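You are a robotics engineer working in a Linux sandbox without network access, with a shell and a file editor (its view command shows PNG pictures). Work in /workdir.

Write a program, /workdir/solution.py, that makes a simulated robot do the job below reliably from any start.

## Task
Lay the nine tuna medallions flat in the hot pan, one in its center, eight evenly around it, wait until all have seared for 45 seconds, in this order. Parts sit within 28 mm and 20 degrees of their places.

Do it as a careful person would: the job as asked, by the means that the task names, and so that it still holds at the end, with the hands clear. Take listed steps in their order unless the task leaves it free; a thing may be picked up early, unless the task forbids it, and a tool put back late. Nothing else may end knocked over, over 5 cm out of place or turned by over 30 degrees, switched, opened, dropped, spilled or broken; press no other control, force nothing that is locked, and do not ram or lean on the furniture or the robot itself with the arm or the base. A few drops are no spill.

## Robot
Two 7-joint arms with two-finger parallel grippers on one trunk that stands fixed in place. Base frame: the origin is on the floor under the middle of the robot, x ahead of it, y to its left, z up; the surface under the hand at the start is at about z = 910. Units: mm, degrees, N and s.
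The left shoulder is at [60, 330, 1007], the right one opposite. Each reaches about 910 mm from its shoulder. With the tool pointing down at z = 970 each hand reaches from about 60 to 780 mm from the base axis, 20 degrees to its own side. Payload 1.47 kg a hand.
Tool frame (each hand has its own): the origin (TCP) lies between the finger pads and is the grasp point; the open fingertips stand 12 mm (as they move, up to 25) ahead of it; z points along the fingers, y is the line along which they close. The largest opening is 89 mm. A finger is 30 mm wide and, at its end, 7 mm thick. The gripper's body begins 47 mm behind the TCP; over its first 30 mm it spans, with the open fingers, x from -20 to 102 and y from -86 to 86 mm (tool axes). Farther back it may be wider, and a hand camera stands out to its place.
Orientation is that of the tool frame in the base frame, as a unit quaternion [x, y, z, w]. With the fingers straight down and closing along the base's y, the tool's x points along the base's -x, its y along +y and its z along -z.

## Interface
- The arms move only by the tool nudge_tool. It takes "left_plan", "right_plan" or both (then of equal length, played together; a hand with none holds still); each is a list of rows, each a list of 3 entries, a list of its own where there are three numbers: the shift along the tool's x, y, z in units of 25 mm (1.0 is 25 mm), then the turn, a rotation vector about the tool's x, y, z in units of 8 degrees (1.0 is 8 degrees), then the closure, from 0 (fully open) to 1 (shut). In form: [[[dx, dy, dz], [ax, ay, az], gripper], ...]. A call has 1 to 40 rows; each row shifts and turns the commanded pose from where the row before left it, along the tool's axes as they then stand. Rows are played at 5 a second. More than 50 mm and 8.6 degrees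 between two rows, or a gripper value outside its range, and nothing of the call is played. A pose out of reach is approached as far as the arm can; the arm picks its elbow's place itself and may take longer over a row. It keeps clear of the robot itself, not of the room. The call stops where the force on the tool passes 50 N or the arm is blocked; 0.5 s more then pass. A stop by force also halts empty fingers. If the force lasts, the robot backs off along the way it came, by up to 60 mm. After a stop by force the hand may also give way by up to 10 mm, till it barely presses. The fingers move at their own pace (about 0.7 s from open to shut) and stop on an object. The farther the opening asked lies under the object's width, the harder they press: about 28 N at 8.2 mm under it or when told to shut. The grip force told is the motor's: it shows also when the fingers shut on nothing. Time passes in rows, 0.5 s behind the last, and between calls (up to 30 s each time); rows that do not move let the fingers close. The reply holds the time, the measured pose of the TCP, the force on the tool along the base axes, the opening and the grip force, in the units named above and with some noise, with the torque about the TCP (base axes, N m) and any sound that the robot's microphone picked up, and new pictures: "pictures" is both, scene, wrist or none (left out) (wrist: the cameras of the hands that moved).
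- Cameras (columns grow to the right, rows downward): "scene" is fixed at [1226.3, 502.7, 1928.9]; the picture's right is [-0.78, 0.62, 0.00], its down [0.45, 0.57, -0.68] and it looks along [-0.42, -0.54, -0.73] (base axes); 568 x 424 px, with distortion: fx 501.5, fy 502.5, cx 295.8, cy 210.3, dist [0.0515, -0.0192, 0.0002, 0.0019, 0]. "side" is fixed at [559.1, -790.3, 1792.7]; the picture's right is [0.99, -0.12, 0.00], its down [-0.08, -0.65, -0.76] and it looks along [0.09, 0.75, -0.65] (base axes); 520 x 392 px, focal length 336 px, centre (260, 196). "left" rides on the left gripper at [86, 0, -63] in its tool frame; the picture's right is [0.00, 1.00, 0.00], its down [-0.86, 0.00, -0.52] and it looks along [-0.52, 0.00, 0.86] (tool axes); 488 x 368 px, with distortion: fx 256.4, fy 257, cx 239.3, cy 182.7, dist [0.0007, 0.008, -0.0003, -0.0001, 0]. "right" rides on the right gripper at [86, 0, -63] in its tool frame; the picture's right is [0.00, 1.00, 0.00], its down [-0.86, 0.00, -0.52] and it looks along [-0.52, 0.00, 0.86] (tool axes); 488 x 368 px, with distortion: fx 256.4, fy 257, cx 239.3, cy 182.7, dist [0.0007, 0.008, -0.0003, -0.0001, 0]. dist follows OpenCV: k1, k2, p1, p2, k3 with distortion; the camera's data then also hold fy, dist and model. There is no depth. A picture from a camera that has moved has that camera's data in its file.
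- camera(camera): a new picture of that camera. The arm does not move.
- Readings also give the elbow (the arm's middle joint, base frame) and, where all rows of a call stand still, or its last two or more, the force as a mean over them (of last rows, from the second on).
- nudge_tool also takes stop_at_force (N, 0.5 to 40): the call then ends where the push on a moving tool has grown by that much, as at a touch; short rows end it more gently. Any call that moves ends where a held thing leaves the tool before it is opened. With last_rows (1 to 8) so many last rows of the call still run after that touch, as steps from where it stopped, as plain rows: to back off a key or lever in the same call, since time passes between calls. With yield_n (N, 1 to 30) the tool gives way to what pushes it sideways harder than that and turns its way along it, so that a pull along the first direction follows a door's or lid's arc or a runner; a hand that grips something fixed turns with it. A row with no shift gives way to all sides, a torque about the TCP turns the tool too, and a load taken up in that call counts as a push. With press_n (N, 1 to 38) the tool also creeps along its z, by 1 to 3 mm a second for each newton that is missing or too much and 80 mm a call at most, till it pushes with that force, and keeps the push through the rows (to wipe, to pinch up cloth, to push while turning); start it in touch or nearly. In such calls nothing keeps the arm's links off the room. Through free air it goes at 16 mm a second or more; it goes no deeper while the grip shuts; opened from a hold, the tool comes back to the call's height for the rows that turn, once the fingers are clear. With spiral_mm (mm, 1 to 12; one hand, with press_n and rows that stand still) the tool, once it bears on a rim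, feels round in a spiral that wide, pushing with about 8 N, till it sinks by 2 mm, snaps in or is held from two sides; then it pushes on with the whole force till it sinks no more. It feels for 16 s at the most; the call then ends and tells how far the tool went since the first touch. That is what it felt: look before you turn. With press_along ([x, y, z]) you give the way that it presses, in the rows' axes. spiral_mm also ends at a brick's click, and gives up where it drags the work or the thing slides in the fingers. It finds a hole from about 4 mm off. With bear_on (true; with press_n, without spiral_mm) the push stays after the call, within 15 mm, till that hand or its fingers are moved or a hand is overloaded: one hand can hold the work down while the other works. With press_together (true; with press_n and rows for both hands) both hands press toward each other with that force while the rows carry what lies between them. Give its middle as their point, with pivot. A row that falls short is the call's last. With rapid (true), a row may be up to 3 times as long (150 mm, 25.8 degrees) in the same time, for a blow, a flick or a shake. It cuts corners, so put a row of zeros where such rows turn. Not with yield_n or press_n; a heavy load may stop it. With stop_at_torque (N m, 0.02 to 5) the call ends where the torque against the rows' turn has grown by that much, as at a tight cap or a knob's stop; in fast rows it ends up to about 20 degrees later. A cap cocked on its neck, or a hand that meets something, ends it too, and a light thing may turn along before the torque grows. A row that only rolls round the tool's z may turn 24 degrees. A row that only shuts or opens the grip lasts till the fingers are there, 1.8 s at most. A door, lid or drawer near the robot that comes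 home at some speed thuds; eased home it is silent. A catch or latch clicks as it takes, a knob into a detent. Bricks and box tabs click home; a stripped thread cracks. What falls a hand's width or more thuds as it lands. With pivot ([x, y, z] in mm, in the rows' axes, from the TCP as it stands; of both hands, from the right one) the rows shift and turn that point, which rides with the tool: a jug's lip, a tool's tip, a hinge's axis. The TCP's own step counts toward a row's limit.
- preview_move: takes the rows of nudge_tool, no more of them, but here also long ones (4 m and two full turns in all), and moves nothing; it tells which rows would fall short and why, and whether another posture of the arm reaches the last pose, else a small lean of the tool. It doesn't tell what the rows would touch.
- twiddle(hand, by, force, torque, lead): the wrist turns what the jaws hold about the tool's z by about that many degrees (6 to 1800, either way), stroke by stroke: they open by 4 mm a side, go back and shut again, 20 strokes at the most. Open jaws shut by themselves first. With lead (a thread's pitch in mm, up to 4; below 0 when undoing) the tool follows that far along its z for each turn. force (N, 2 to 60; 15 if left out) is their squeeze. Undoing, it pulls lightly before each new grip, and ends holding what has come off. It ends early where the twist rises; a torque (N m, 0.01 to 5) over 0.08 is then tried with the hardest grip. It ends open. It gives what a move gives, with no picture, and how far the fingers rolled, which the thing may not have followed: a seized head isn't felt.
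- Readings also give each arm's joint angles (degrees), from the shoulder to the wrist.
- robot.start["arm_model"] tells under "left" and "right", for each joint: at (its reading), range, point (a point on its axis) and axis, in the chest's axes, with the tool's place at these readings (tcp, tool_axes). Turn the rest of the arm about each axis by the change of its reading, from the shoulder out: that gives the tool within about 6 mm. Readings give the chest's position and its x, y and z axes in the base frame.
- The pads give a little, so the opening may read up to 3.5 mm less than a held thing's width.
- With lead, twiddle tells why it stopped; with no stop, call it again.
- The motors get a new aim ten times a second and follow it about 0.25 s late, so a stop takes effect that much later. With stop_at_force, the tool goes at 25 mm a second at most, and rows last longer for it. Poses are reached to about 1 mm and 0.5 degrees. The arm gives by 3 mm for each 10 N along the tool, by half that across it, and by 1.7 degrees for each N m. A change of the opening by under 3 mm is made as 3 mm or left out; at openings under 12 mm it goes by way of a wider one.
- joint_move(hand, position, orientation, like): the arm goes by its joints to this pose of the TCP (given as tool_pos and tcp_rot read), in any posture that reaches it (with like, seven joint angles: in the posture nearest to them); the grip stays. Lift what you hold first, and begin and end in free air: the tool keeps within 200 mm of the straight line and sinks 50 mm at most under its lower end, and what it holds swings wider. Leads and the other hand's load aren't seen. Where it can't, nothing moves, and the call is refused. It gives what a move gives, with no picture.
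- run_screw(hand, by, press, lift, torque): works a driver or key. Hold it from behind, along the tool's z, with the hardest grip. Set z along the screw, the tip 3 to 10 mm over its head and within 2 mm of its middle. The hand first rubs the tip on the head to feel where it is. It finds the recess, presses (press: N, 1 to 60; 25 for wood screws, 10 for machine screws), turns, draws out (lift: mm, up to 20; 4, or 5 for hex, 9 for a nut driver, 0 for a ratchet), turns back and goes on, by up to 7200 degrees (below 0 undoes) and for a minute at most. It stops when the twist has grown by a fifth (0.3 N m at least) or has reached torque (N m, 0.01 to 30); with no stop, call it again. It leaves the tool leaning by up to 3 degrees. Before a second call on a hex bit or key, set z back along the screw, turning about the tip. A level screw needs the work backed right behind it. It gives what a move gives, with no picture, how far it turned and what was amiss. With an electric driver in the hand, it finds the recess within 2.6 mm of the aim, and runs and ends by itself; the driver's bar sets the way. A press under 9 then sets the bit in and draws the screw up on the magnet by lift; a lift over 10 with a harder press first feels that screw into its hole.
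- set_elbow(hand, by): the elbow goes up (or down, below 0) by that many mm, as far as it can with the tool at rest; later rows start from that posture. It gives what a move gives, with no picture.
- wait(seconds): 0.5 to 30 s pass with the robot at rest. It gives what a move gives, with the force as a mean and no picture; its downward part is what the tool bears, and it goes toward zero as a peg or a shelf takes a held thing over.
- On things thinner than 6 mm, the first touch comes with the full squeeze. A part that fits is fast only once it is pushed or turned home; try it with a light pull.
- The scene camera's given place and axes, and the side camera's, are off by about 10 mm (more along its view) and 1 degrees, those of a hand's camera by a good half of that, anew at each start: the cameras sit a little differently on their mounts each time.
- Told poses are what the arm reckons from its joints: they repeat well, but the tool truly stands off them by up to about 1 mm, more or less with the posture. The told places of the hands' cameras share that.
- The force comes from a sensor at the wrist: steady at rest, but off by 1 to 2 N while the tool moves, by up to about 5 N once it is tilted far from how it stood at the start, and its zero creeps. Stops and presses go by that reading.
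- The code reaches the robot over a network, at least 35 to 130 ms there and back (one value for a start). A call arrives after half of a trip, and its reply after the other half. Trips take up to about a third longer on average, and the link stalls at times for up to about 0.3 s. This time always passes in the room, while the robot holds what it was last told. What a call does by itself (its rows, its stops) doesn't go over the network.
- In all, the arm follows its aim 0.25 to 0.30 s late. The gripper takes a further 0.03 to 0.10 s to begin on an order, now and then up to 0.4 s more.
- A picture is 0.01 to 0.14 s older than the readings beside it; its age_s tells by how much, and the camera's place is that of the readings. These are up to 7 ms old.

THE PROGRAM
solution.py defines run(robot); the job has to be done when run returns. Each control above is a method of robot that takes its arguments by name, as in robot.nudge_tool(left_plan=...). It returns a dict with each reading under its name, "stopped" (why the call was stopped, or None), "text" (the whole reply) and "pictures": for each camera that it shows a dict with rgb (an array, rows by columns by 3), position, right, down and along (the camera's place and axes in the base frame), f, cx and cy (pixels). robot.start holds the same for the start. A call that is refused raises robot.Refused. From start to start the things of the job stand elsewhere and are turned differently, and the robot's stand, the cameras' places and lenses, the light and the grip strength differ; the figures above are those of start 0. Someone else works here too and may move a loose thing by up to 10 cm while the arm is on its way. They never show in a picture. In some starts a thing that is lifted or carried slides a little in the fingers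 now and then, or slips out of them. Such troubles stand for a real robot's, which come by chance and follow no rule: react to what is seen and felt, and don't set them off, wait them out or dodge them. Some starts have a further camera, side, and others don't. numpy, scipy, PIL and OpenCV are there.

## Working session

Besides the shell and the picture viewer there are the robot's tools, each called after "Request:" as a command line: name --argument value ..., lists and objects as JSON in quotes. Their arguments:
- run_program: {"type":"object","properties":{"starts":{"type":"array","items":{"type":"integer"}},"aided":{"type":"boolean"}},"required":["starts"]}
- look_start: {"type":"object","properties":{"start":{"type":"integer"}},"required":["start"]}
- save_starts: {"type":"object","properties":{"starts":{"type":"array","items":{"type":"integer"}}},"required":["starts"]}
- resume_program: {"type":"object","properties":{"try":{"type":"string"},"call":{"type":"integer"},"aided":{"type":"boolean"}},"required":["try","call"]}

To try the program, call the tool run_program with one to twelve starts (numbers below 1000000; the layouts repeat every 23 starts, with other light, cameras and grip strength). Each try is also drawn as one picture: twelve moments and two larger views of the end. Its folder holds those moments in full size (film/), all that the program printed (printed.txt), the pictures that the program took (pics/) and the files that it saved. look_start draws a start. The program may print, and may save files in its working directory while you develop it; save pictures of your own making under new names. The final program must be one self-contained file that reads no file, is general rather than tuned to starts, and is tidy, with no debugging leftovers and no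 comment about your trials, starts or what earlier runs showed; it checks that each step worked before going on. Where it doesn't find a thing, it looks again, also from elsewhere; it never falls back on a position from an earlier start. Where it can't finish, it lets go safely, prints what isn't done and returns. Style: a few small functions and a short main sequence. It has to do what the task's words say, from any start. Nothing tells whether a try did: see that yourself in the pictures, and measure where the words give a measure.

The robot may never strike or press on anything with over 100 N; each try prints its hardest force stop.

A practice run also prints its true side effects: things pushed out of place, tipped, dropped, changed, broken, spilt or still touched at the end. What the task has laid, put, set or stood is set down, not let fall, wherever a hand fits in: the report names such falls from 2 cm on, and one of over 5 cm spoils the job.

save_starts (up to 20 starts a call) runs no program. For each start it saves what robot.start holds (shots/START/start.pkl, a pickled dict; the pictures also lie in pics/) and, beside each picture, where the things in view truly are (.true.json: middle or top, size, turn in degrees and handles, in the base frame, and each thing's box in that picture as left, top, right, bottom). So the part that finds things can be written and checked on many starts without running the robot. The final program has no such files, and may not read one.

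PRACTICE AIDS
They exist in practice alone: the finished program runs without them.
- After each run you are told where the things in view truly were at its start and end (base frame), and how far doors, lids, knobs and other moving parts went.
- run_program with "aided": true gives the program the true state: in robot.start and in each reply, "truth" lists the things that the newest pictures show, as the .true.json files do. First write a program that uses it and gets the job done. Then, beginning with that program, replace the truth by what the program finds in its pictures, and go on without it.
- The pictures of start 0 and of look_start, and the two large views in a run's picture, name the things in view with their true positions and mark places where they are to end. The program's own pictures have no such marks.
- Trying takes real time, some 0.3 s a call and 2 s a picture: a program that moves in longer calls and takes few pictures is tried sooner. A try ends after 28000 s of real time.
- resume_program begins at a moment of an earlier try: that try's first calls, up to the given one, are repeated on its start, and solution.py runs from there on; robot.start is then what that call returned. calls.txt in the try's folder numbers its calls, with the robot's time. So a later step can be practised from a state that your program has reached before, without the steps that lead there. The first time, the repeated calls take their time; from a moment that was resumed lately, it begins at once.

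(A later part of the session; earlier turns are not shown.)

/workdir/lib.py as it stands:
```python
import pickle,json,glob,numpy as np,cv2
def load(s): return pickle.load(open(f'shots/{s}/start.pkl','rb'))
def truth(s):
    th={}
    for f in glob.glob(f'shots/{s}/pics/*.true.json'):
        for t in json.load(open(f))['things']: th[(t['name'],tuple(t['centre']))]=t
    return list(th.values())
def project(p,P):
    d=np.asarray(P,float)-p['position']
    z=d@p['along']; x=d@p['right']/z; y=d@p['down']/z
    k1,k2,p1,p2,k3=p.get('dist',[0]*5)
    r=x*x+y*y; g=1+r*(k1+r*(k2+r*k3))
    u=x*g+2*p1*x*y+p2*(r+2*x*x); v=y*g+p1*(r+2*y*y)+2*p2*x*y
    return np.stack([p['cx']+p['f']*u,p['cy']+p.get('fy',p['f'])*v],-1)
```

View /workdir/v/a.png

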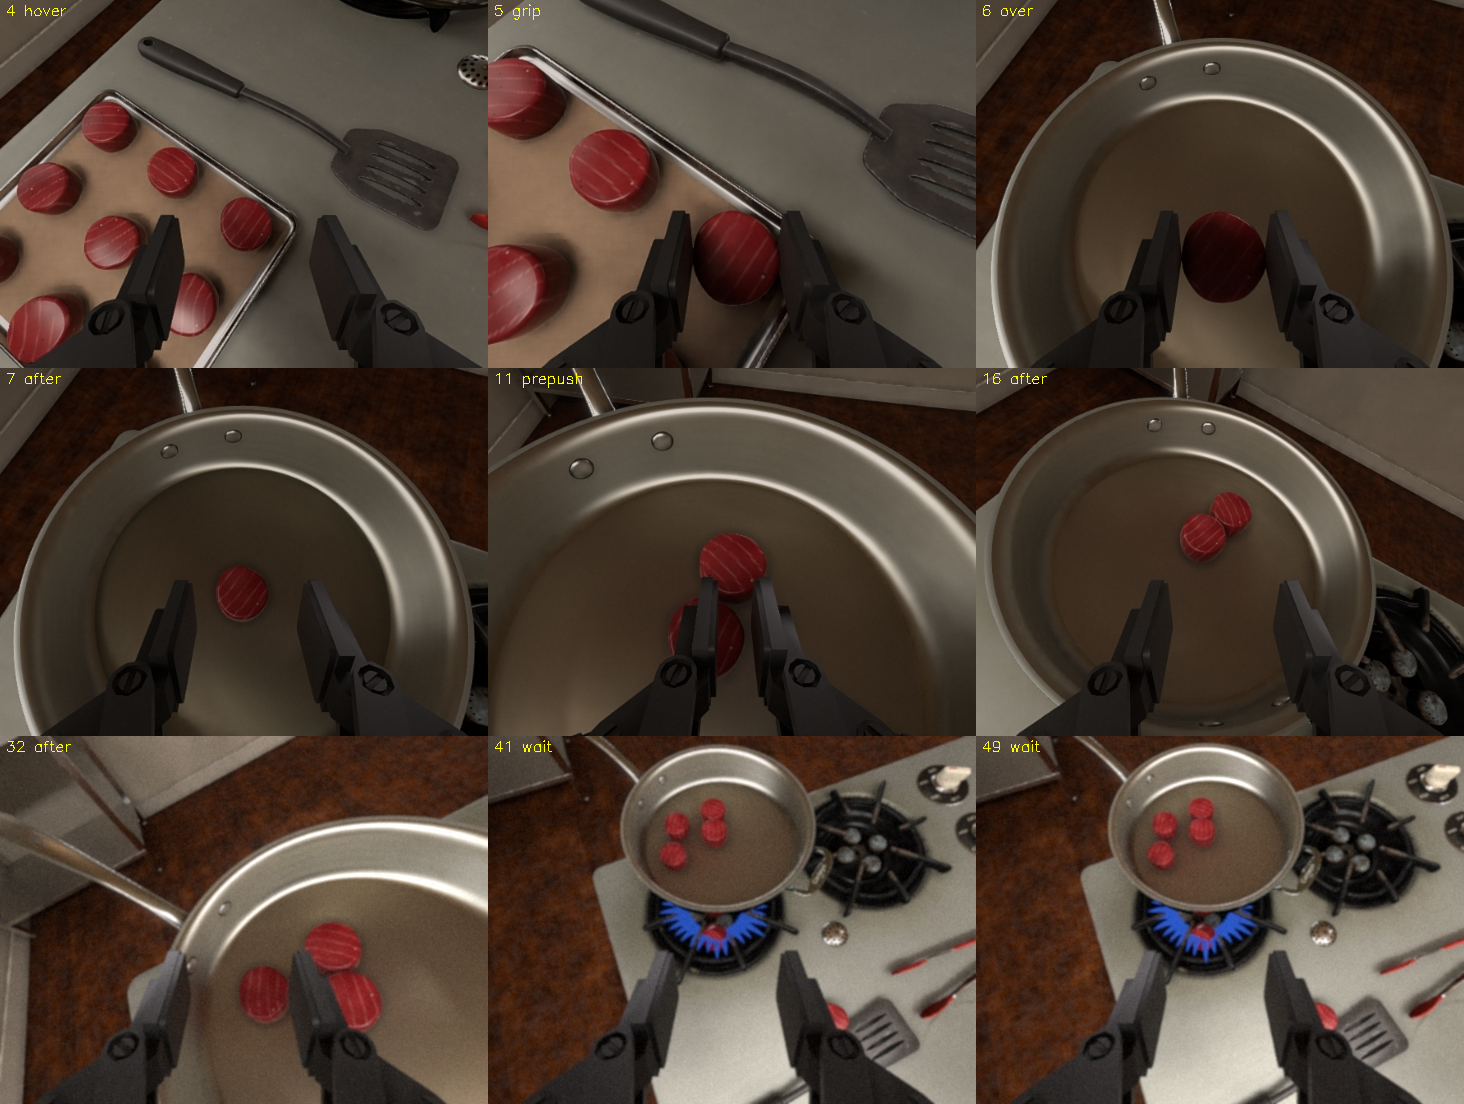

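```bash
cd /workdir; (head -3 t2.py; echo "L=pickle.load(open('runs/006_start0/log.pkl','rb'))"; sed -n '/^ims=/,$p' t2.py) > t3.py; python t3.py
```

```text
(no output)
```

View /workdir/v/a.png

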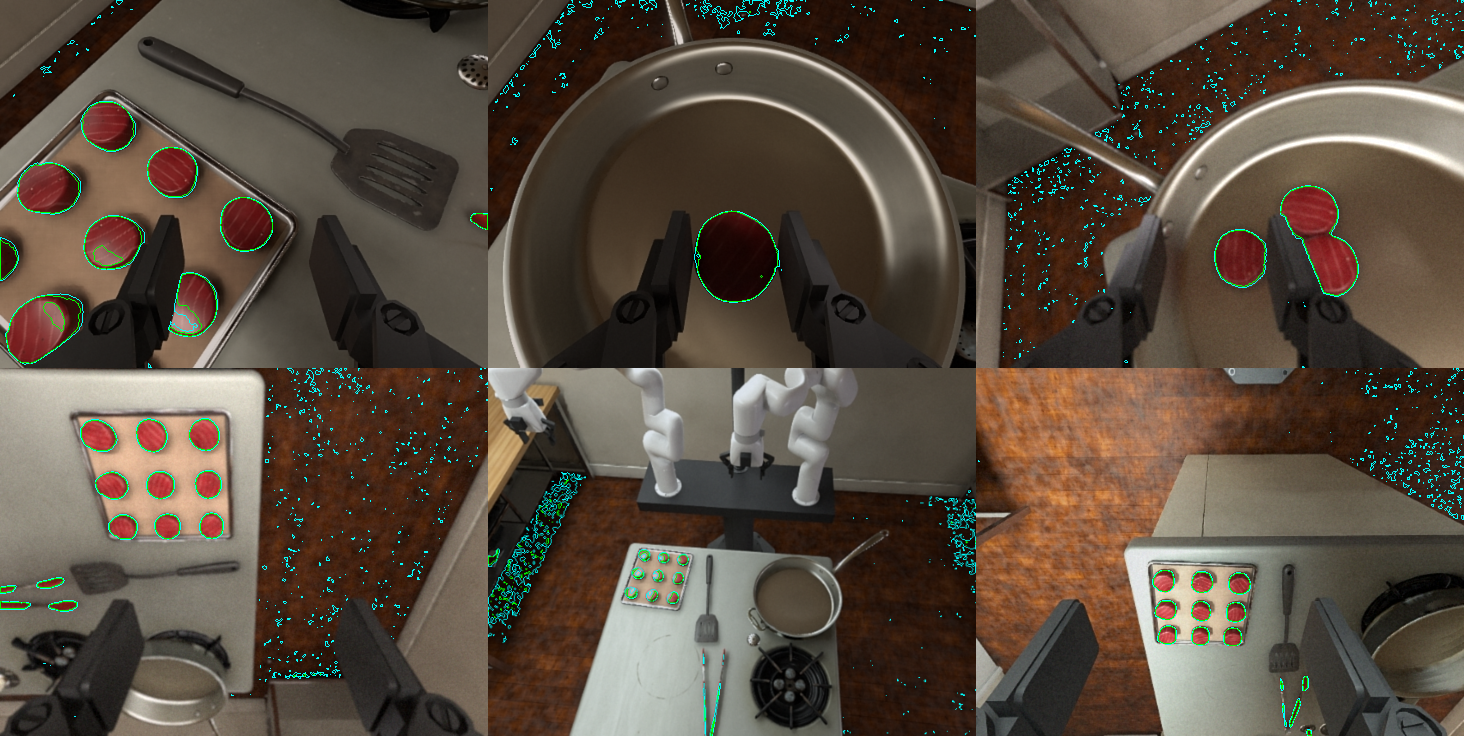

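```bash
cd /workdir; cat > core.py <<'E'
"""Lay nine tuna medallions in the hot pan, one in the centre and eight around it, and let them sear.

Units are mm, degrees, N and s, in the robot's base frame. A hand's attitude is given by the azimuth
that it faces, the lean of its fingers from straight down toward that azimuth, and a sideways bank.
"""
import itertools
from collections import namedtuple

import cv2
import numpy as np
from scipy import ndimage
from scipy.optimize import least_squares, linear_sum_assignment
from scipy.signal import fftconvolve
from scipy.spatial.transform import Rotation

UP = np.array([0.0, 0.0, 1.0])

# The job and the sizes of its things.
COUNT, RING, SEAR_TIME = 9, 78.0, 45.0
WELL_PLACED, TOLERANCE = 12.0, 25.0
RADIUS, THICK = 21.0, 22.0
COUNTER = 910.0
TRAY_FLOOR, PAN_FLOOR, PAN_RIM = COUNTER + 4, COUNTER + 25.5, COUNTER + 85.5
PAN_INNER, PAN_OUTER = 131.0, 139.5

# The arms and grippers.
SHOULDER = {"left": np.array([60.0, 330.0, 1007.0]), "right": np.array([60.0, -330.0, 1007.0])}
INWARD = {"left": -1.0, "right": 1.0}
ARM_LENGTH, HAND_LENGTH, WRIST_OFFSET = 648.5, 246.7, 76.0
CAMERA = np.array([86.0, 0.0, -63.0])
TIP, HALF_FINGER, TIP_GAP = 23.6, 15.0, 7.5
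WIDE, READY, RELEASED, HOLDING, NARROW = 89.0, 56.0, 48.0, 39.0, 14.0
# Balls (x, y, z, radius; tool frame) that outline a hand opened to RELEASED.
OUTLINE = np.unique([(sx * x, sy * y, z, r) for sx in (-1, 1) for sy in (-1, 1) for x, y, z, r in [
    (11, 28, 19, 4), (10, 29, 11, 5), (10, 29.5, 3, 5.5), (9, 31, -11, 7), (9, 35, -22, 7), (8, 50, -37, 7),
    (6, 64, -46, 7), (0, 20, -67, 20), (0, 25, -110, 38), (0, 0, -155, 43), (0, 0, -195, 45)]], axis=0)

LEANS = np.array([0, 8, 15, 20, 25, 30, 35, 40, 45, 50, 54, 57.5])
IMPOSSIBLE = 1000.0

# foot: the point of the supporting surface under the middle; facing: the azimuth that a tilted one
# looks toward; rise: how far it is lifted off that surface.
Piece = namedtuple("Piece", "foot tilt facing rise", defaults=(0, 0, 0))
Lay = namedtuple("Lay", "cost azimuth bank short")
FLAT = [(0, 0, 0)]
ANY_REST = (FLAT + [(0, 0, THICK)] + [(90, a, 0) for a in range(0, 180, 20)]
            + [(t, a, 0) for t in (25, 45) for a in range(0, 360, 30)])


class Trouble(Exception):
    """The job cannot go on."""


# ---------------------------------------------------------------- geometry

def heading(azimuth):
    a = np.radians(azimuth)
    return np.stack([np.cos(a), np.sin(a), 0 * a], -1)


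def bearing(origin, point):
    return np.degrees(np.arctan2(point[1] - origin[1], point[0] - origin[0]))


def apart(a, b):
    """Level distance."""
    return np.linalg.norm((a - b)[..., :2], axis=-1)


def at_height(point, z):
    return np.array([point[0], point[1], z])


def in_pan(point, pan):
    return apart(point, pan) < PAN_INNER


def lies_flat(piece):
    return not (piece.tilt or piece.rise)


def attitude(azimuth, lean, bank=0.0):
    angles = np.stack(np.broadcast_arrays(azimuth, bank, -lean), -1)
    return Rotation.from_euler("ZXY", angles, degrees=True) * Rotation.from_rotvec([np.pi, 0, 0])


def tip_pose(point, azimuth, lean):
    """The pose that puts the fingers' lowest edge at the point."""
    rot = attitude(azimuth, lean)
    return point - rot.apply([-HALF_FINGER, 0, TIP]), rot


def grip_pose(foot, azimuth, lean, bank=0.0):
    """The pose that holds a medallion standing at foot, close to the pads' lowest corner."""
    t, rot = np.radians(lean), attitude(azimuth, lean, bank)
    ahead = np.maximum(TIP * np.sin(t) - HALF_FINGER * np.cos(t) + 1, 0)
    below = TIP_GAP + TIP * np.cos(t) + HALF_FINGER * np.sin(t)
    offset = attitude(azimuth, 0.0, bank).apply(np.stack([ahead, 0 * t, below], -1))
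    return foot - offset + np.multiply.outer(RADIUS * np.abs(np.sin(np.radians(bank))), UP), rot


def spare_reach(side, pos, rot):
    """How far the arm is from being fully stretched at this pose."""
    axis = rot.apply(UP)
    wrist = pos - HAND_LENGTH * axis - SHOULDER[side]
    across = np.linalg.norm(np.cross(wrist, axis), axis=-1)
    return ARM_LENGTH - np.hypot((wrist * axis).sum(-1), across - WRIST_OFFSET)


def within_reach(side, pos, rot, spare):
    """The pose, drawn back toward the shoulder as far as the arm needs."""
    back = -heading(bearing(SHOULDER[side], pos))
    tries = pos + np.outer(np.arange(0, 600, 2), back)
    return tries[np.argmax(spare_reach(side, tries, rot) > spare)], rot


def clear_of_pan(point, pan):
    """The point, raised as far as a loaded hand needs to pass over the pan and its loop handle."""
    return at_height(point, max(point[2], PAN_RIM + 55 - max(apart(point, pan) - PAN_OUTER - 85, 0)))


# ---------------------------------------------------------------- seeing

def project(pic, points):
    d = points - pic["position"]
    depth = np.maximum(d @ pic["along"], 1.0)
    x, y = (np.clip(d @ pic[axis] / depth, -1.3, 1.3) for axis in ("right", "down"))
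    k1, k2, p1, p2, k3 = pic.get("dist", np.zeros(5))
    r = x * x + y * y
    gain = 1 + r * (k1 + r * (k2 + r * k3))
    u = x * gain + 2 * p1 * x * y + p2 * (r + 2 * x * x)
    v = y * gain + 2 * p2 * x * y + p1 * (r + 2 * y * y)
    return np.stack([pic["cx"] + pic["f"] * u, pic["cy"] + pic.get("fy", pic["f"]) * v], -1)


def along_rays(pic, points, z):
    """Where the camera's rays through the points meet the level z."""
    rays = points - pic["position"]
    return pic["position"] + rays * (z - pic["position"][2]) / rays[:, 2:]


def level_grid(centre, span, step=1.0):
    s = np.arange(-span, span + step / 2, step)
    x, y = np.meshgrid(s, s, indexing="ij")
    return centre + np.stack([x, y, 0 * x], -1)


def sample(pic, image, grid):
    return cv2.remap(np.float32(image), np.float32(project(pic, grid)), None, cv2.INTER_LINEAR)


def fill_hull(image, points, value):
    return cv2.fillConvexPoly(image, cv2.convexHull(np.int32(np.round(points * 16))), value, shift=4)


def peaks(score, grid, least, spacing):
    """The grid's points with locally best scores, best first."""
    score, found = score.copy(), []
    while score.max() > least:
        found.append(grid[np.unravel_index(score.argmax(), score.shape)])
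        score[apart(grid, found[-1]) < spacing] = least
    return found


def tuna_evidence(pic):
    """+1 where the picture is tuna red, -1 where it is not, 0 where a finger hides the view."""
    r, g, b = np.log(cv2.GaussianBlur(np.float32(pic["rgb"]), (0, 0), 0.8) + 14).transpose(2, 0, 1)
    redness = np.minimum(r - g - 1.15 * (g - b), r - g)
    red = ndimage.binary_opening(redness > 0.17, iterations=2)
    evidence = np.float32(ndimage.binary_fill_holes(red)) * 2 - 1
    for finger in pic.get("fingers", []):
        fill_hull(evidence, project(pic, finger), 0)
    return evidence


def red_spots(pic):
    """Rough places of medallion-sized red things anywhere on the counter."""
    grid = level_grid(np.array([550, 0, TRAY_FLOOR + THICK / 2]), 600, 3.0)
    red = np.float32(sample(pic, tuna_evidence(pic), grid) > 0)
    return peaks(cv2.GaussianBlur(red, (0, 0), 3.5) - cv2.GaussianBlur(red, (0, 0), 10), grid, 0.4, 40)


def find_rims(pic, centre, span, step, least):
    """Middles of the circles of the pan's size at the height of its rim, best first."""
    grid = level_grid(at_height(centre, PAN_RIM), span + 150, step)
    grey = np.log(cv2.GaussianBlur(pic["rgb"].mean(2), (0, 0), 0.8) + 15)
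    seen = cv2.erode(sample(pic, np.ones_like(grey), grid), np.ones((7, 7))) > 0.99
    gx, gy = np.gradient(cv2.GaussianBlur(sample(pic, grey, grid), (0, 0), 0.8))
    edges = seen * (gx + 1j * gy) ** 2 / (gx * gx + gy * gy + 0.001)
    around = level_grid(np.zeros(3), 150, step)
    ring = np.exp(-0.5 * ((np.linalg.norm(around, axis=-1) - PAN_OUTER) / step) ** 2)
    kernel = ring / ring.sum() * np.exp(-2j * np.arctan2(around[..., 1], around[..., 0]))
    return [at_height(p, PAN_FLOOR) for p in peaks(fftconvolve(edges, kernel, "same").real, grid, least, 100)]


def height_of(piece):
    t = np.radians(piece.tilt)
    return piece.rise + THICK * np.cos(t) + 2 * RADIUS * np.sin(t)


def silhouette(pic, piece, grid):
    """The cells of a level 1 mm grid that the piece covers in the picture."""
    circle = RADIUS * heading(np.arange(0, 360, 15))
    edges = np.vstack([circle + THICK / 2 * UP, circle - THICK / 2 * UP])
    tipped = Rotation.from_rotvec(piece.tilt * heading(piece.facing + 90), degrees=True).apply(edges)
    cells = along_rays(pic, piece.foot + height_of(piece) / 2 * UP + tipped, grid[0, 0, 2]) - grid[0, 0]
    return fill_hull(np.zeros(grid.shape[:2], np.float32), cells[:, 1::-1], 1)


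def unexplained(pic, grid, pieces):
    evidence = sample(pic, pic["evidence"], grid)
    for piece in pieces:
        evidence *= 1 - silhouette(pic, piece, grid)
    return evidence


def fit_piece(pics, near, others, rests):
    """The medallion near a point that best explains the red that the others leave, or None."""
    window = level_grid(near + THICK / 2 * UP, 64)
    evidence = [unexplained(pic, window, others) for pic in pics]
    best, best_gain = None, 0.0
    for rest in rests:
        piece = Piece(near, *rest)
        shapes = [silhouette(pic, piece, window[16:-16, 16:-16]) for pic in pics]
        gain = sum(cv2.matchTemplate(e, s, cv2.TM_CCORR) for e, s in zip(evidence, shapes))
        i, j = np.unravel_index(cv2.GaussianBlur(gain, (0, 0), 1.5).argmax(), gain.shape)
        judged = sum((np.abs(e[i:i + len(s), j:j + len(s)]) * s).sum() for e, s in zip(evidence, shapes))
        weighed = gain[i, j] * (1.0 if lies_flat(piece) else 0.93)
        if weighed > best_gain and gain[i, j] > max(0.7 * judged, 0.35 * np.sum(shapes)):
            best, best_gain = Piece(near + [i - 16, j - 16, 0], *rest), weighed
    return best


def find_pieces(pics, centre, span, rests):
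    """The medallions that lie around centre, on the surface at its height."""
    grid = level_grid(centre + THICK / 2 * UP, span + 30)
    untried, pieces = apart(grid, centre) < span, []
    evidence = [unexplained(pic, grid, []) for pic in pics]
    for _ in range(3 * COUNT):
        score = cv2.GaussianBlur(np.mean(evidence, 0), (0, 0), 8) * untried
        if score.max() < 0.25:
            break
        seed = at_height(grid[np.unravel_index(score.argmax(), score.shape)], centre[2])
        untried &= apart(grid, seed) > 15
        piece = fit_piece(pics, seed, pieces, rests)
        if piece:
            pieces.append(piece)
            evidence = [e * (1 - silhouette(pic, piece, grid)) for e, pic in zip(evidence, pics)]
    for _ in range(len(pieces)):
        piece = fit_piece(pics, pieces.pop(0).foot, pieces, rests)
        pieces += [piece] if piece else []
    return pieces


def remounted(pic, mount):
    """The picture with its camera shifted and turned, in its own axes, by mount."""
    axes = np.array([pic["right"], pic["down"], pic["along"]])
    right, down, along = Rotation.from_rotvec(mount[3:] @ axes, degrees=True).apply(axes)
    return dict(pic, position=pic["position"] + mount[:3] @ axes, right=right, down=down, along=along)


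def fit_mount(pics, centre):
    """The camera correction that makes the pictures agree on the medallions, or None."""
    seen = [[p.foot + THICK / 2 * UP for p in find_pieces([pic], centre, 170, FLAT)] for pic in pics]
    pairs = [(pics[i], a, pics[j], b) for i, j in itertools.combinations(range(len(pics)), 2)
             for a in seen[i] for b in seen[j] if apart(a, b) < 35]

    def moved(pic, point, mount):
        new = remounted(pic, mount)
        ray = sum((point - pic["position"]) @ pic[axis] * new[axis] for axis in ("right", "down", "along"))
        return along_rays(new, new["position"] + ray[None], point[2])[0, :2]

    def misfit(mount):
        gaps = [moved(p, a, mount) - moved(q, b, mount) for p, a, q, b in pairs]
        return np.concatenate(gaps + [mount / [6, 6, 8, 0.6, 0.6, 0.6]])

    if len(pairs) < 10:
        return None
    fit = least_squares(misfit, np.zeros(6), loss="soft_l1", x_scale=[6, 6, 8, 0.6, 0.6, 0.6], ftol=1e-3)
    return fit.x if np.percentile(np.abs(fit.fun), 85) < 2 else None


# ---------------------------------------------------------------- planning

def lack(value, wanted):
    return np.maximum(wanted - value, 0)


def pose_cost(side, pos, rot, opening, pan, others):
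    """How hard each of these poses is: near the end of the reach, the pan's wall or other medallions."""
    def gap(level, vertical):
        outside = np.hypot(np.maximum(level, 0), np.maximum(vertical, 0))
        return (outside + np.minimum(np.maximum(level, vertical), 0) - OUTLINE[:, 3]).min(1)

    shape = OUTLINE[:, :3] + np.outer(np.sign(OUTLINE[:, 1]), [0, (opening - RELEASED) / 2, 0])
    balls = pos[:, None] + shape @ rot.inv().as_matrix()
    out = apart(balls, pan)
    wall = gap(np.where(in_pan(pos, pan)[:, None], PAN_INNER - out, out - PAN_OUTER), balls[..., 2] - PAN_RIM)
    spare = spare_reach(side, pos, rot)
    cost = 0.5 * lack(wall, 9) ** 2 + 0.2 * lack(spare, 15) + IMPOSSIBLE * ((spare < 1.5) | (wall < -3))
    for foot in others:
        if apart(foot, pos).min() < 90:
            cost += 0.5 * lack(gap(apart(balls, foot) - RADIUS, balls[..., 2] - foot[2] - THICK), 4) ** 2
    return cost


def plan_picks(side, foot, pan, others):
    """For each lean, the cost and azimuth of the best grasp. Facing inward keeps the wrist bent."""
    lean, swing = (a.ravel() for a in np.meshgrid(LEANS, np.arange(-60, 101, 10), indexing="ij"))
    azimuth = bearing(SHOULDER[side], foot) + INWARD[side] * swing
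    pos, rot = grip_pose(foot, azimuth, lean)
    folded = np.clip(spare_reach(side, pos, rot) / 100 - 0.4, 0, 1)
    cost = pose_cost(side, pos, rot, READY, pan, others) + folded * np.abs(swing - 70) * (0.01 + 0.003 * lean)
    cost, azimuth = cost.reshape(len(LEANS), -1), azimuth.reshape(len(LEANS), -1)
    return cost.min(1), azimuth[np.arange(len(LEANS)), cost.argmin(1)]


def push_point(foot, direction):
    """Where the fingers' lowest edge is when, leaning fully, they push a medallion in this direction."""
    return foot - (RADIUS + 10) * direction + 5 * UP


def plan_lays(side, place, pan, others):
    """For each lean, the best way to lay a medallion at the place, or short of it to be slid there."""
    options = np.meshgrid(LEANS, (-35, -20, -10, -5, 0, 5, 10, 20, 35), (-14, -7, 0, 7, 14),
                          (0, 3, 7, 18, 25, 32, 40), indexing="ij")
    lean, swing, bank, short = (a.ravel() for a in options)
    azimuth = bearing(SHOULDER[side], place) + swing
    ahead, slid = heading(azimuth), short > WELL_PLACED
    foot = place - short[:, None] * ahead
    cost = 0.05 * lean + 0.03 * np.abs(swing) + 0.3 * np.abs(bank) + np.where(slid, 10 + 0.1 * short, short)
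    cost += slid * lack(spare_reach(side, *tip_pose(push_point(place, ahead), azimuth, LEANS[-1])), 2)
    for other in others:
        cost += IMPOSSIBLE * (apart(foot, other) < 2 * RADIUS + 2)
        cost += slid * lack(apart(foot - 42 * ahead, other), 41) ** 2
    pos, rot = grip_pose(foot, azimuth, lean, bank)
    cost += IMPOSSIBLE * ((spare_reach(side, pos, rot) < 0) | (slid & (lean < LEANS[-1])))
    worth = np.flatnonzero(cost < IMPOSSIBLE)
    if len(worth):
        cost[worth] += pose_cost(side, pos[worth], rot[worth], RELEASED, pan, others)
    rows = cost.reshape(len(LEANS), -1)
    best = rows.argmin(1) + rows.shape[1] * np.arange(len(LEANS))
    return Lay(cost[best], azimuth[best], bank[best], short[best])


def plan_pattern(pan):
    """The nine places relative to the pan's middle, the ring turned to where it is easiest to reach."""
    def effort(ring):
        return sum(min(plan_lays(side, pan + spot, pan, [pan]).cost.min() for side in SHOULDER) for spot in ring)

    rings = [RING * heading(turn + np.arange(0, 360, 45)) for turn in (0, -7, 7, -14, 14)]
    return np.vstack([np.zeros(3), min(rings, key=effort)])


# ---------------------------------------------------------------- a hand

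class Hand:
    def __init__(self, robot, side):
        self.robot, self.side, self.reply = robot, side, robot.start
        self.opening, self.squeeze, self.mount, self.parked = WIDE, HOLDING, np.zeros(6), False

    def reading(self, name):
        return np.array(self.reply[f"{self.side}_{name}"])

    def pose(self):
        return self.reading("tool_pos"), Rotation.from_quat(self.reading("tcp_rot"))

    def play(self, rows, **options):
        """Play the rows with the present opening; True if nothing stopped them."""
        rows = [[list(shift), list(turn), 1 - self.opening / WIDE] for shift, turn in rows]
        for first in range(0, len(rows), 40):
            self.reply = self.robot.nudge_tool(**{f"{self.side}_plan": rows[first:first + 40]}, **options)
            if self.reply["stopped"]:
                return False
        return True

    def go(self, *poses, step=45.0, **options):
        """Move through the poses in straight lines; True if the last one was reached."""
        (pos, rot), rows = self.pose(), []
        for to_pos, to_rot in poses:
            turn = (rot.inv() * to_rot).as_rotvec(degrees=True)
            n = int(max(np.linalg.norm(to_pos - pos) / step, np.linalg.norm(turn) / 8.4)) + 1
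            for i in range(n):
                now = rot * Rotation.from_rotvec(turn * i / n, degrees=True)
                rows.append(((now.inv().apply(to_pos - pos) / n / 25).tolist(), (turn / n / 8).tolist()))
            pos, rot = to_pos, to_rot
        self.parked = False
        return self.play(rows, **options) and np.linalg.norm(self.pose()[0] - pos) < 8

    def travel(self, to_pos, to_rot, pan):
        """Move to a pose in free air, over the pan where it is in the way; True if it was reached."""
        pos, rot = self.pose()
        turn = (rot.inv() * to_rot).as_rotvec(degrees=True)
        n = int(max(np.linalg.norm(to_pos - pos) / 42, np.linalg.norm(turn) / 8)) + 1
        way = [within_reach(self.side, clear_of_pan(pos + s * (to_pos - pos), pan),
                            rot * Rotation.from_rotvec(s * turn, degrees=True), 3) for s in np.arange(1, n) / n]
        return self.go(*way, (to_pos, to_rot), step=49.0)

    def set_opening(self, opening):
        self.opening = opening
        self.play([([0, 0, 0], [0, 0, 0])])

    def holds(self):
        return self.opening == self.squeeze and self.reading("gripper_force") > 0.9

    def rest_pose(self):
        azimuth = -35 * INWARD[self.side]
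        return SHOULDER[self.side] + 400 * heading(azimuth) + 190 * UP, attitude(0.0, 10.0)

    def unfold(self):
        """Go to the rest pose with the elbow up and the camera on the far side of the hand."""
        pos, rot = self.rest_pose()
        self.reply = self.robot.joint_move(hand=self.side, position=pos.tolist(), orientation=rot.as_quat().tolist(),
                                           like=[-35, -15, 0, 90, 0, 85, -30])
        self.parked = True

    def annotated(self, pic):
        """The picture with the camera's correction, the fingers' place in it and its tuna evidence."""
        (pos, rot), half = self.pose(), self.reading("gripper_width") / 2
        finger = np.array([(x, half + y, z) for x in (-16, 16) for y, z in ((-1, 25), (10, 25), (-1, -30), (25, -30))])
        pic = dict(remounted(pic, self.mount), fingers=[pos + rot.apply(finger * [1, s, 1]) for s in (-1, 1)])
        return dict(pic, evidence=tuna_evidence(pic))

    def look(self):
        self.reply = self.robot.camera(camera=self.side)
        return self.annotated(self.reply["pictures"][self.side])


# ---------------------------------------------------------------- the job

class Cook:
    def __init__(self, robot):
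        self.robot = robot
        self.hands = {side: Hand(robot, side) for side in SHOULDER}
        self.pan = self.tray = self.pattern = None
        self.pieces, self.attempts = [], np.zeros(COUNT)

    def park(self, hand):
        if not hand.parked:
            if not hand.travel(*hand.rest_pose(), self.pan) or abs(hand.reading("joint angles")[2]) > 60:
                hand.unfold()
            hand.parked = True

    def use(self, side):
        """The hand of this side, with the other one out of its way."""
        self.park(self.hands["left" if side == "right" else "right"])
        return self.hands[side]

    def nearest_hand(self, point):
        return self.use(min(SHOULDER, key=lambda s: apart(SHOULDER[s], point) + 80 * self.hands[s].parked))

    def view(self, hand, target, swing, lean, distance):
        """A picture of the target, which stays clear of the fingers in it."""
        shoulder = SHOULDER[hand.side]
        swing += np.clip((760 - apart(shoulder, target)) / 4, 0, 50)
        rot = attitude(bearing(shoulder, target) + INWARD[hand.side] * swing, lean)
        pos = target - rot.apply(CAMERA + distance * np.array([-0.37, 0, 0.93]))
        hand.opening = WIDE
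        hand.travel(*within_reach(hand.side, clear_of_pan(pos, self.pan), rot, 15), self.pan)
        return hand.look()

    def views(self, hand, target):
        return [self.view(hand, target, *how) for how in ((30, 50, 290), (0, 30, 330), (-25, 5, 240))]

    def find_things(self):
        """Find the tray and the likely places of the pan, roughly."""
        pics = self.robot.start["pictures"]
        for _ in range(3):
            spots = np.array([spot for pic in pics.values() for spot in red_spots(pic)])
            rims = [rim for name in ("scene", "side") if name in pics
                    for rim in find_rims(pics[name], np.array([600, 0]), 600, 3.0, 0.5)]
            if len(spots) >= 5 and rims:
                close = apart(spots[:, None], spots) < 130
                self.tray = at_height(spots[close[close.sum(1).argmax()]].mean(0), TRAY_FLOOR)
                return sorted(rims, key=lambda rim: apart(rim, self.tray))
            for hand in self.hands.values():
                hand.unfold()
            pics = {name: self.robot.camera(camera=name)["pictures"][name] for name in pics}
        raise Trouble("the medallions or the pan are not to be seen")

    def calibrate(self, hand):
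        """Learn how the hand's camera sits from several looks at the tray, and note what lies there."""
        for _ in range(3):
            pics = self.views(hand, self.tray)
            mount = fit_mount(pics, self.tray)
            if mount is not None:
                hand.mount = mount
                self.pieces = find_pieces([remounted(pic, mount) for pic in pics], self.tray, 170, FLAT)
                return
            self.recentre_tray(pics[1])
        raise Trouble(f"the {hand.side} camera's pictures of the tray do not agree")

    def recentre_tray(self, pic):
        spots = [s for s in red_spots(pic) if apart(s, self.tray) < 220 and apart(s, self.pan) > 220]
        if spots:
            self.tray = at_height(np.mean(spots, 0), TRAY_FLOOR)

    def prepare(self):
        likely = self.find_things()
        self.pan = likely[0]
        for hand in self.hands.values():
            hand.unfold()
        for side in sorted(SHOULDER, key=lambda s: -apart(SHOULDER[s], self.pan)):
            self.calibrate(self.use(side))
        for self.pan, swing in itertools.product(likely, (0, 25)):
            if self.track_pan(self.view(self.nearest_hand(self.pan), self.pan, swing, 45, 360), 130, 0.5):
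                self.pattern = plan_pattern(self.pan)
                return
        raise Trouble("the pan is not to be seen")

    def track_pan(self, pic, span, least):
        rims = find_rims(pic, self.pan, span, 1.0, least)
        if rims:
            self.pan = rims[0]
        return bool(rims)

    def survey(self, centre):
        """Look at the pan or at a stretch of counter from three sides and renew what is known of it."""
        inside = in_pan(centre, self.pan)
        pics = self.views(self.nearest_hand(centre), self.pan if inside else centre)
        if inside:
            self.track_pan(pics[1], 130, 0.4)
        centre, span = (self.pan, 115) if inside else (at_height(centre, TRAY_FLOOR), 170)

        def here(piece):
            return in_pan(piece.foot, self.pan) == inside and apart(piece.foot, centre) < span + 15

        found = [p for p in find_pieces(pics, centre, span, ANY_REST) if here(p)]
        self.pieces = found + [p for p in self.pieces if not here(p)]

    def recount(self, first):
        """Look for all the medallions anew, beginning at this point."""
        self.pieces = [p for p in self.pieces if in_pan(p.foot, self.pan)]
        looked = []
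        elsewhere = (spot for name in ("scene", "side", "left", "right") if name in self.robot.start["pictures"]
                     for spot in sorted(red_spots(self.robot.camera(camera=name)["pictures"][name]),
                                        key=lambda spot: apart(spot, first)))
        for centre in itertools.chain([first, self.tray, self.pan], elsewhere, [(self.tray + self.pan) / 2]):
            known = any(apart(centre, p.foot) < 40 for p in self.pieces) and len(looked) >= 3
            if not known and all(apart(centre, spot) > 60 for spot in looked) and len(looked) < 9:
                self.survey(centre)
                looked.append(self.pan if in_pan(centre, self.pan) else centre)
            if len(self.pieces) >= COUNT:
                return

    def above(self, hand, pose, height):
        return within_reach(hand.side, clear_of_pan(pose[0] + height * UP, self.pan), pose[1], 8)

    def pick(self, hand, foot, azimuth, lean):
        """Take up the medallion near foot with a gentle grip; True if it is held."""
        hand.opening = READY
        if not hand.travel(*self.above(hand, grip_pose(foot, azimuth, lean), 60), self.pan):
            hand.unfold()
            return False
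        found = [p.foot for p in find_pieces([hand.look()], foot, 60, FLAT) if apart(p.foot, foot) < 15]
        if not found:
            return False
        pos, rot = grip_pose(found[0], azimuth, lean)
        if apart(foot, self.pan) > 260:
            hand.go((pos + 20 * UP, rot), step=25)
        hand.go((pos, rot), step=5, stop_at_force=3)
        if np.linalg.norm(hand.pose()[0] - pos) < 5:
            hand.set_opening(hand.squeeze)
        if not hand.holds():
            hand.opening = READY
        hand.go(self.above(hand, (pos, rot), 40), step=20)
        return hand.holds()

    def carry(self, hand, pose):
        """Bring the held medallion to the pose, going on where it has only slid in the fingers."""
        for _ in range(5):
            arrived = hand.travel(*pose, self.pan)
            if arrived or not hand.holds():
                return hand.holds()
        return False

    def set_down(self, hand, pos, rot):
        """Lower the held medallion until it touches, and let go; False if it met something higher up."""
        hand.go(within_reach(hand.side, pos + 22 * UP, rot, 1), step=20)
        for _ in range(3):
            hand.go((pos - UP, rot), step=4, stop_at_force=3)
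            if hand.pose()[0][2] - pos[2] < 12:
                hand.set_opening(RELEASED)
                return True
        return False

    def stroke(self, hand, start, end, azimuth, lean):
        """Lower the nearly shut fingertips at start and draw them to end."""
        first, last = tip_pose(start, azimuth, lean), within_reach(hand.side, *tip_pose(end, azimuth, lean), 0)
        hand.opening = NARROW
        hand.travel(*self.above(hand, first, 45), self.pan)
        hand.go(within_reach(hand.side, first[0] + 25 * UP, first[1], 1), step=20)
        hand.go(first, step=5, stop_at_force=3)
        if hand.pose()[0][2] - first[0][2] < 6:
            hand.go(last, step=4, stop_at_force=5)
        self.withdraw(hand)

    def withdraw(self, hand):
        pos, rot = hand.pose()
        hand.go((pos + 20 * UP - rot.apply(8 * UP), rot), self.above(hand, (pos, rot), 60), step=28)

    def check_pan(self, hand):
        """Look into the pan and renew what is known of it."""
        pic = self.view(hand, self.pan, 0, 45, 250)
        self.track_pan(pic, 30, 0.4)
        outside = [p for p in self.pieces if not in_pan(p.foot, self.pan)]
        self.pieces = outside + find_pieces([pic], self.pan, 115, FLAT)

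    def slide(self, hand, index, azimuth):
        """Push the medallion that lies short of a place beyond the grip's reach on to it."""
        for _ in range(2):
            place = self.pan + self.pattern[index]
            foot = min((p.foot for p in self.pieces), key=lambda f: apart(f, place))
            if not 8 < apart(foot, place) < 55 or (place - foot) @ heading(azimuth) < 0.8 * apart(foot, place):
                return
            way = heading(bearing(foot, place))
            self.stroke(hand, push_point(foot - 5 * way, heading(azimuth)), push_point(place, heading(azimuth)),
                        azimuth, LEANS[-1])
            self.check_pan(hand)

    def topple(self, piece):
        """Stroke over a medallion that leans, stands on edge or lies on others, so that it falls flat."""
        def room(way):
            end = piece.foot + 35 * way
            others = [apart(end, p.foot) - RADIUS for p in self.pieces if p is not piece]
            return min(others + [abs(apart(end, self.pan) - PAN_INNER), 45]) - 0.02 * apart(end, self.pan)

        facings = {0: range(0, 360, 45), 90: (piece.facing, piece.facing + 180)}.get(piece.tilt, [piece.facing])
        way = max(map(heading, facings), key=room)
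        top = piece.foot + max(height_of(piece) - 11, THICK + 3) * UP
        hand = self.nearest_hand(top)
        ends = np.array([top - 45 * way, top + 25 * way])
        costs, azimuths = plan_picks(hand.side, max(ends, key=lambda p: apart(p, SHOULDER[hand.side])), self.pan, [])
        best = np.argmin(costs + 0.1 * np.abs(LEANS - 20))
        self.stroke(hand, *ends, azimuths[best], LEANS[best])
        self.recount(piece.foot)

    def transfer(self, piece, index, side):
        """Move one medallion to a place of the pattern and see where it has come to lie."""
        others = [p.foot for p in self.pieces if p is not piece]
        costs, azimuths = plan_picks(side, piece.foot, self.pan, others)
        lays = plan_lays(side, self.pan + self.pattern[index], self.pan, others)
        best = np.argmin(costs + lays.cost)
        lean, lay, hand = LEANS[best], Lay(*(a[best] for a in lays)), self.use(side)

        def lay_pose():
            foot = self.pan + self.pattern[index] - lay.short * heading(lay.azimuth)
            return grip_pose(foot, lay.azimuth, lean, lay.bank)

        self.attempts[index] += 1
        if self.pick(hand, piece.foot, azimuths[best], lean) and self.carry(hand, self.above(hand, lay_pose(), 60)):
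            if not self.set_down(hand, *lay_pose()):
                raise Trouble("something is in the way in the pan")
            self.withdraw(hand)
            self.pieces = [p for p in self.pieces if p is not piece]
            self.check_pan(hand)
            if lay.short > WELL_PLACED:
                self.slide(hand, index, lay.azimuth)
        elif hand.holds():
            raise Trouble("the arm does not get to the pan")
        else:
            self.recount(at_height(hand.pose()[0], TRAY_FLOOR))

    def next_move(self):
        """Share the places out among the medallions; the (piece, place's index, side) to move next, or None."""
        places, feet = self.pan + self.pattern, np.array([p.foot for p in self.pieces]).reshape(-1, 3)
        off = apart(feet[:, None], places)
        placed = off < np.where(self.attempts < 3, WELL_PLACED, TOLERANCE)
        loose, free = np.flatnonzero(~placed.any(1)), np.flatnonzero(~placed.any(0))
        if not len(loose) or not len(free):
            return None
        sides, strayed = list(SHOULDER), in_pan(feet, self.pan)
        picks = np.array([[plan_picks(s, feet[m], self.pan, np.delete(feet, m, 0))[0] for s in sides] for m in loose])
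        lays = np.array([[plan_lays(s, places[p], self.pan, feet[placed.any(1)]).cost for s in sides] for p in free])
        by_side = (picks[:, None] + lays[None]).min(3) + [self.hands[s].parked for s in sides]
        cost = np.minimum(by_side.min(2), IMPOSSIBLE)
        bias = strayed[loose, None] * (0.3 * off[np.ix_(loose, free)] - 100 * (free == 0))
        moves = [(loose[m], free[p], sides[by_side[m, p].argmin()])
                 for m, p in zip(*linear_sum_assignment(cost + bias)) if cost[m, p] < IMPOSSIBLE]

        def urgency(move):
            m, p, side = move
            distance = apart(places[p], SHOULDER[side])
            return strayed[m], p == 0, distance > 905, not self.hands[side].parked, distance

        if not moves:
            return None
        m, p, side = max(moves, key=urgency)
        return self.pieces[m], p, side

    def arrange(self):
        """Work until no medallion that can be moved is off its place."""
        if len(self.pieces) != COUNT:
            self.recount(self.tray)
        for _ in range(4 * COUNT):
            crooked = [p for p in self.pieces if not lies_flat(p)]
            move = None if crooked else self.next_move()
            if crooked:
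                self.topple(crooked[0])
            elif move:
                self.transfer(*move)
            else:
                return

    def empty_places(self):
        """Look closely into the pan and count the places that have no medallion lying flat on them."""
        self.survey(self.pan)
        return sum(not any(lies_flat(p) and apart(p.foot, place) < TOLERANCE for p in self.pieces)
                   for place in self.pan + self.pattern)

    def stand_clear(self):
        """Set down what is still held, and draw both hands back."""
        for hand in self.hands.values():
            if hand.holds():
                pos, rot = hand.pose()
                hand.go((at_height(pos, COUNTER + THICK), rot), step=4, stop_at_force=3)
                hand.set_opening(RELEASED)
                self.withdraw(hand)
            if self.pan is not None:
                self.park(hand)


def run(robot):
    cook = Cook(robot)
    try:
        cook.prepare()
        for _ in range(3):
            cook.arrange()
            empty = cook.empty_places()
            if not empty:
                break
        else:
            raise Trouble(f"{empty} of the {COUNT} places in the pan have no medallion lying flat")
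        cook.stand_clear()
        for _ in range(2):
            robot.wait(seconds=SEAR_TIME / 2)
        print(f"Done: all {COUNT} medallions lie in their places and have seared for {SEAR_TIME:.0f} s.")
    except (Trouble, robot.Refused) as reason:
        print(f"Not done: the medallions are not all laid and seared, as {reason}.")
        cook.stand_clear()
E
cat > debug.py <<'E'


# ======== practice-only logging
import pickle as _pk, functools as _ft, time as _time
np.set_printoptions(suppress=True, precision=1, linewidth=200)
_S = dict(truth=None, log=[], t=0)
class _Spy:
    def __init__(s, r): s._r = r; s.start = r.start; s.Refused = r.Refused
    def __getattr__(s, n):
        def f(**k):
            r = getattr(s._r, n)(**k); _S['t'] = r.get('t', _S['t'])
            if r.get('truth') and n == 'camera': _S['truth'] = r['truth']
            if n in ('nudge_tool', 'joint_move'):
                h = k.get('hand') or ('left' if 'left_plan' in k else 'right')
                print(f"    . {r['t']} {h[0]} {len(k.get(h+'_plan', []))} {np.array(r[h+'_tool_pos'])} F{np.array(r[h+'_force'])} w{r[h+'_gripper_width']} {r[h+'_gripper_force']} q{np.array(r[h+'_joint angles']).round().astype(int)}", ('STOP ' + r['stopped'][8:70]) if r['stopped'] else '', *[l for l in r['text'].splitlines() if 'sound' in l or 'heard' in l or 'out of reach' in l])
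            return r
        return f
def _tr():
    return [t for t in _S['truth'] or [] if t['name'] == 'tuna medallion']
def _pp(ps):
    out = []
    for p in ps:
        s = f"({p.foot[0]:.0f},{p.foot[1]:.0f}" + ('' if lies_flat(p) else f" ODD{p[1:]}")
        if _tr():
            t = min(_tr(), key=lambda t: apart(np.array(t['centre']), p.foot)); s += f" e{apart(np.array(t['centre']), p.foot):.0f}" + (f" T{t['tilt']}" if t['tilt'] > 3 else '')
        out.append(s + ')')
    return f"{len(ps)}: " + ''.join(out)
def _wrap(name):
    f = getattr(Cook, name)
    def g(s, *a):
        print(f"> {_S['t']} {name}", *[x.side if isinstance(x, Hand) else _pp([x]) if isinstance(x, Piece) else np.round(x, 1) if isinstance(x, (float, np.ndarray)) else x if isinstance(x, (str, int, np.integer)) else '' for x in a])
        r = f(s, *a)
        if name in ('survey', 'check_pan', 'calibrate', 'prepare'): print(f"< {name} pan {s.pan} {_pp(s.pieces)}", a[0].mount.round(1) if name == 'calibrate' else s.pattern[1] if name == 'prepare' else '')
        elif r is not None and not r: print(f"< {name} FAILED" if name != 'empty_places' else '< all there')
        return r
    setattr(Cook, name, g)
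for _n in 'prepare calibrate survey recount pick carry set_down slide topple transfer check_pan empty_places'.split(): _wrap(_n)
_fp = find_pieces
def find_pieces(pics, centre, span, rests):
    r = _fp(pics, centre, span, rests)
    if len(pics) > 1: _S['log'].append(dict(t=_S['t'], pics=[{k: v for k, v in p.items() if k != 'evidence'} for p in pics], centre=centre, span=span, n=len(rests), truth=_tr()))
    return r
_run = run
def run(robot):
    try: _run(_Spy(robot))
    finally:
        _pk.dump(_S['log'], open('log.pkl', 'wb'))
        print(('~' * 3 + '\n') * 1, end='')
E
cat > build.sh <<'E'
cat core.py debug.py > solution.py
cat >> solution.py <<'X'
import builtins as _b
_out = []
def print(*a, **k):
    s = ' '.join(map(str, a)); _out.append(s)
    if s.startswith(('Done', 'Not done')) or 'FAILED' in s: _b.print(_S['t'], s)
    if s.startswith('~'): open('trace.txt', 'w').write('\n'.join(_out))
X
E
sh build.sh
cat > t4.py <<'E'
from core import *
import lib,time
np.set_printoptions(suppress=True,precision=1)
for pan in ([865.3,-5],[865.3,-55],[865.3,95],[865.3,-105],[705,265.3]):
    pan=np.r_[pan,PAN_FLOOR]; t=time.time(); pat=plan_pattern(pan); print(pan,bearing([0,0],pat[1]).round(),round(time.time()-t,1))
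    for p in pat[1:]:
        l,s=min(((plan_lays(s,pan+p,pan,[pan]),s) for s in SHOULDER),key=lambda x:x[0].cost.min()); k=l.cost.argmin()
        if l.cost[k]>6: print('   ',(pan+p)[:2].round(),s,LEANS[k],np.array([a[k] for a in l]))
class R: pass
bad=0
for s in range(40):
    r=R(); r.start=lib.load(s); c=Cook(r); t=time.time(); rims=c.find_things(); T=lib.truth(s)
    m=np.mean([t['centre'] for t in T if t['name']=='tuna medallion'],0); p=[t for t in T if t['name']=='saute pan'][0]
    print(s,round(apart(c.tray,m)),round(apart(rims[0],np.array(p['centre'])-98*heading(p['yaw']))),end=' | ')
print(time.time()-t)
E
python t4.py
```

```text
[865.3  -5.  935.5] -14.0 2.2
    [941. -24.] right 57.5 [21.2 19.2  0.  25. ]
    [932.  35.] left 57.5 [18.8 -8.7  0.  18. ]
    [884.  71.] left 45.0 [  7.7 -17.5  14.    0. ]
    [905. -72.] right 54.0 [  7.3  12.  -14.    0. ]
[865.3 -55.  935.5] -7.0 2.3
    [943. -65.] right 57.5 [18.6 26.7  0.  18. ]
    [927.  -7.] left 57.5 [ 26.6 -16.2  14.   32. ]
[865.3  95.  935.5] 14.0 2.1
    [932.  55.] left 57.5 [ 12.5 -17.5   0.    7. ]
[ 865.3 -105.   935.5] 7.0 2.3
    [943. -95.] right 57.5 [12.2 14.9  0.   7. ]
[705.  265.3 935.5] -7.0 2.4
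0 6 8 | 1 14 31 | 2 9 8 | 3 5 7 | 4 3 12 | 5 3 11 | 6 1 8 | 7 9 38 | 8 2 3 | 9 6 11 | 10 13 20 | 11 7 9 | 12 12 15 | 13 2 6 | 14 13 15 | 15 3 10 | 16 7 22 | 17 2 16 | 18 4 16 | 19 3 16 | 20 6 8 | 21 9 17 | 22 3 27 | 23 8 29 | 24 4 25 | 25 8 14 | 26 8 12 | 27 8 18 | 28 8 11 | 29 8 16 | 30 1 31 | 31 15 17 | 32 9 23 | 33 4 6 | 34 17 17 | 35 4 22 | 36 9 15 | 37 5 5 | 38 8 4 | 39 2 8 | 0.5385565757751465
```

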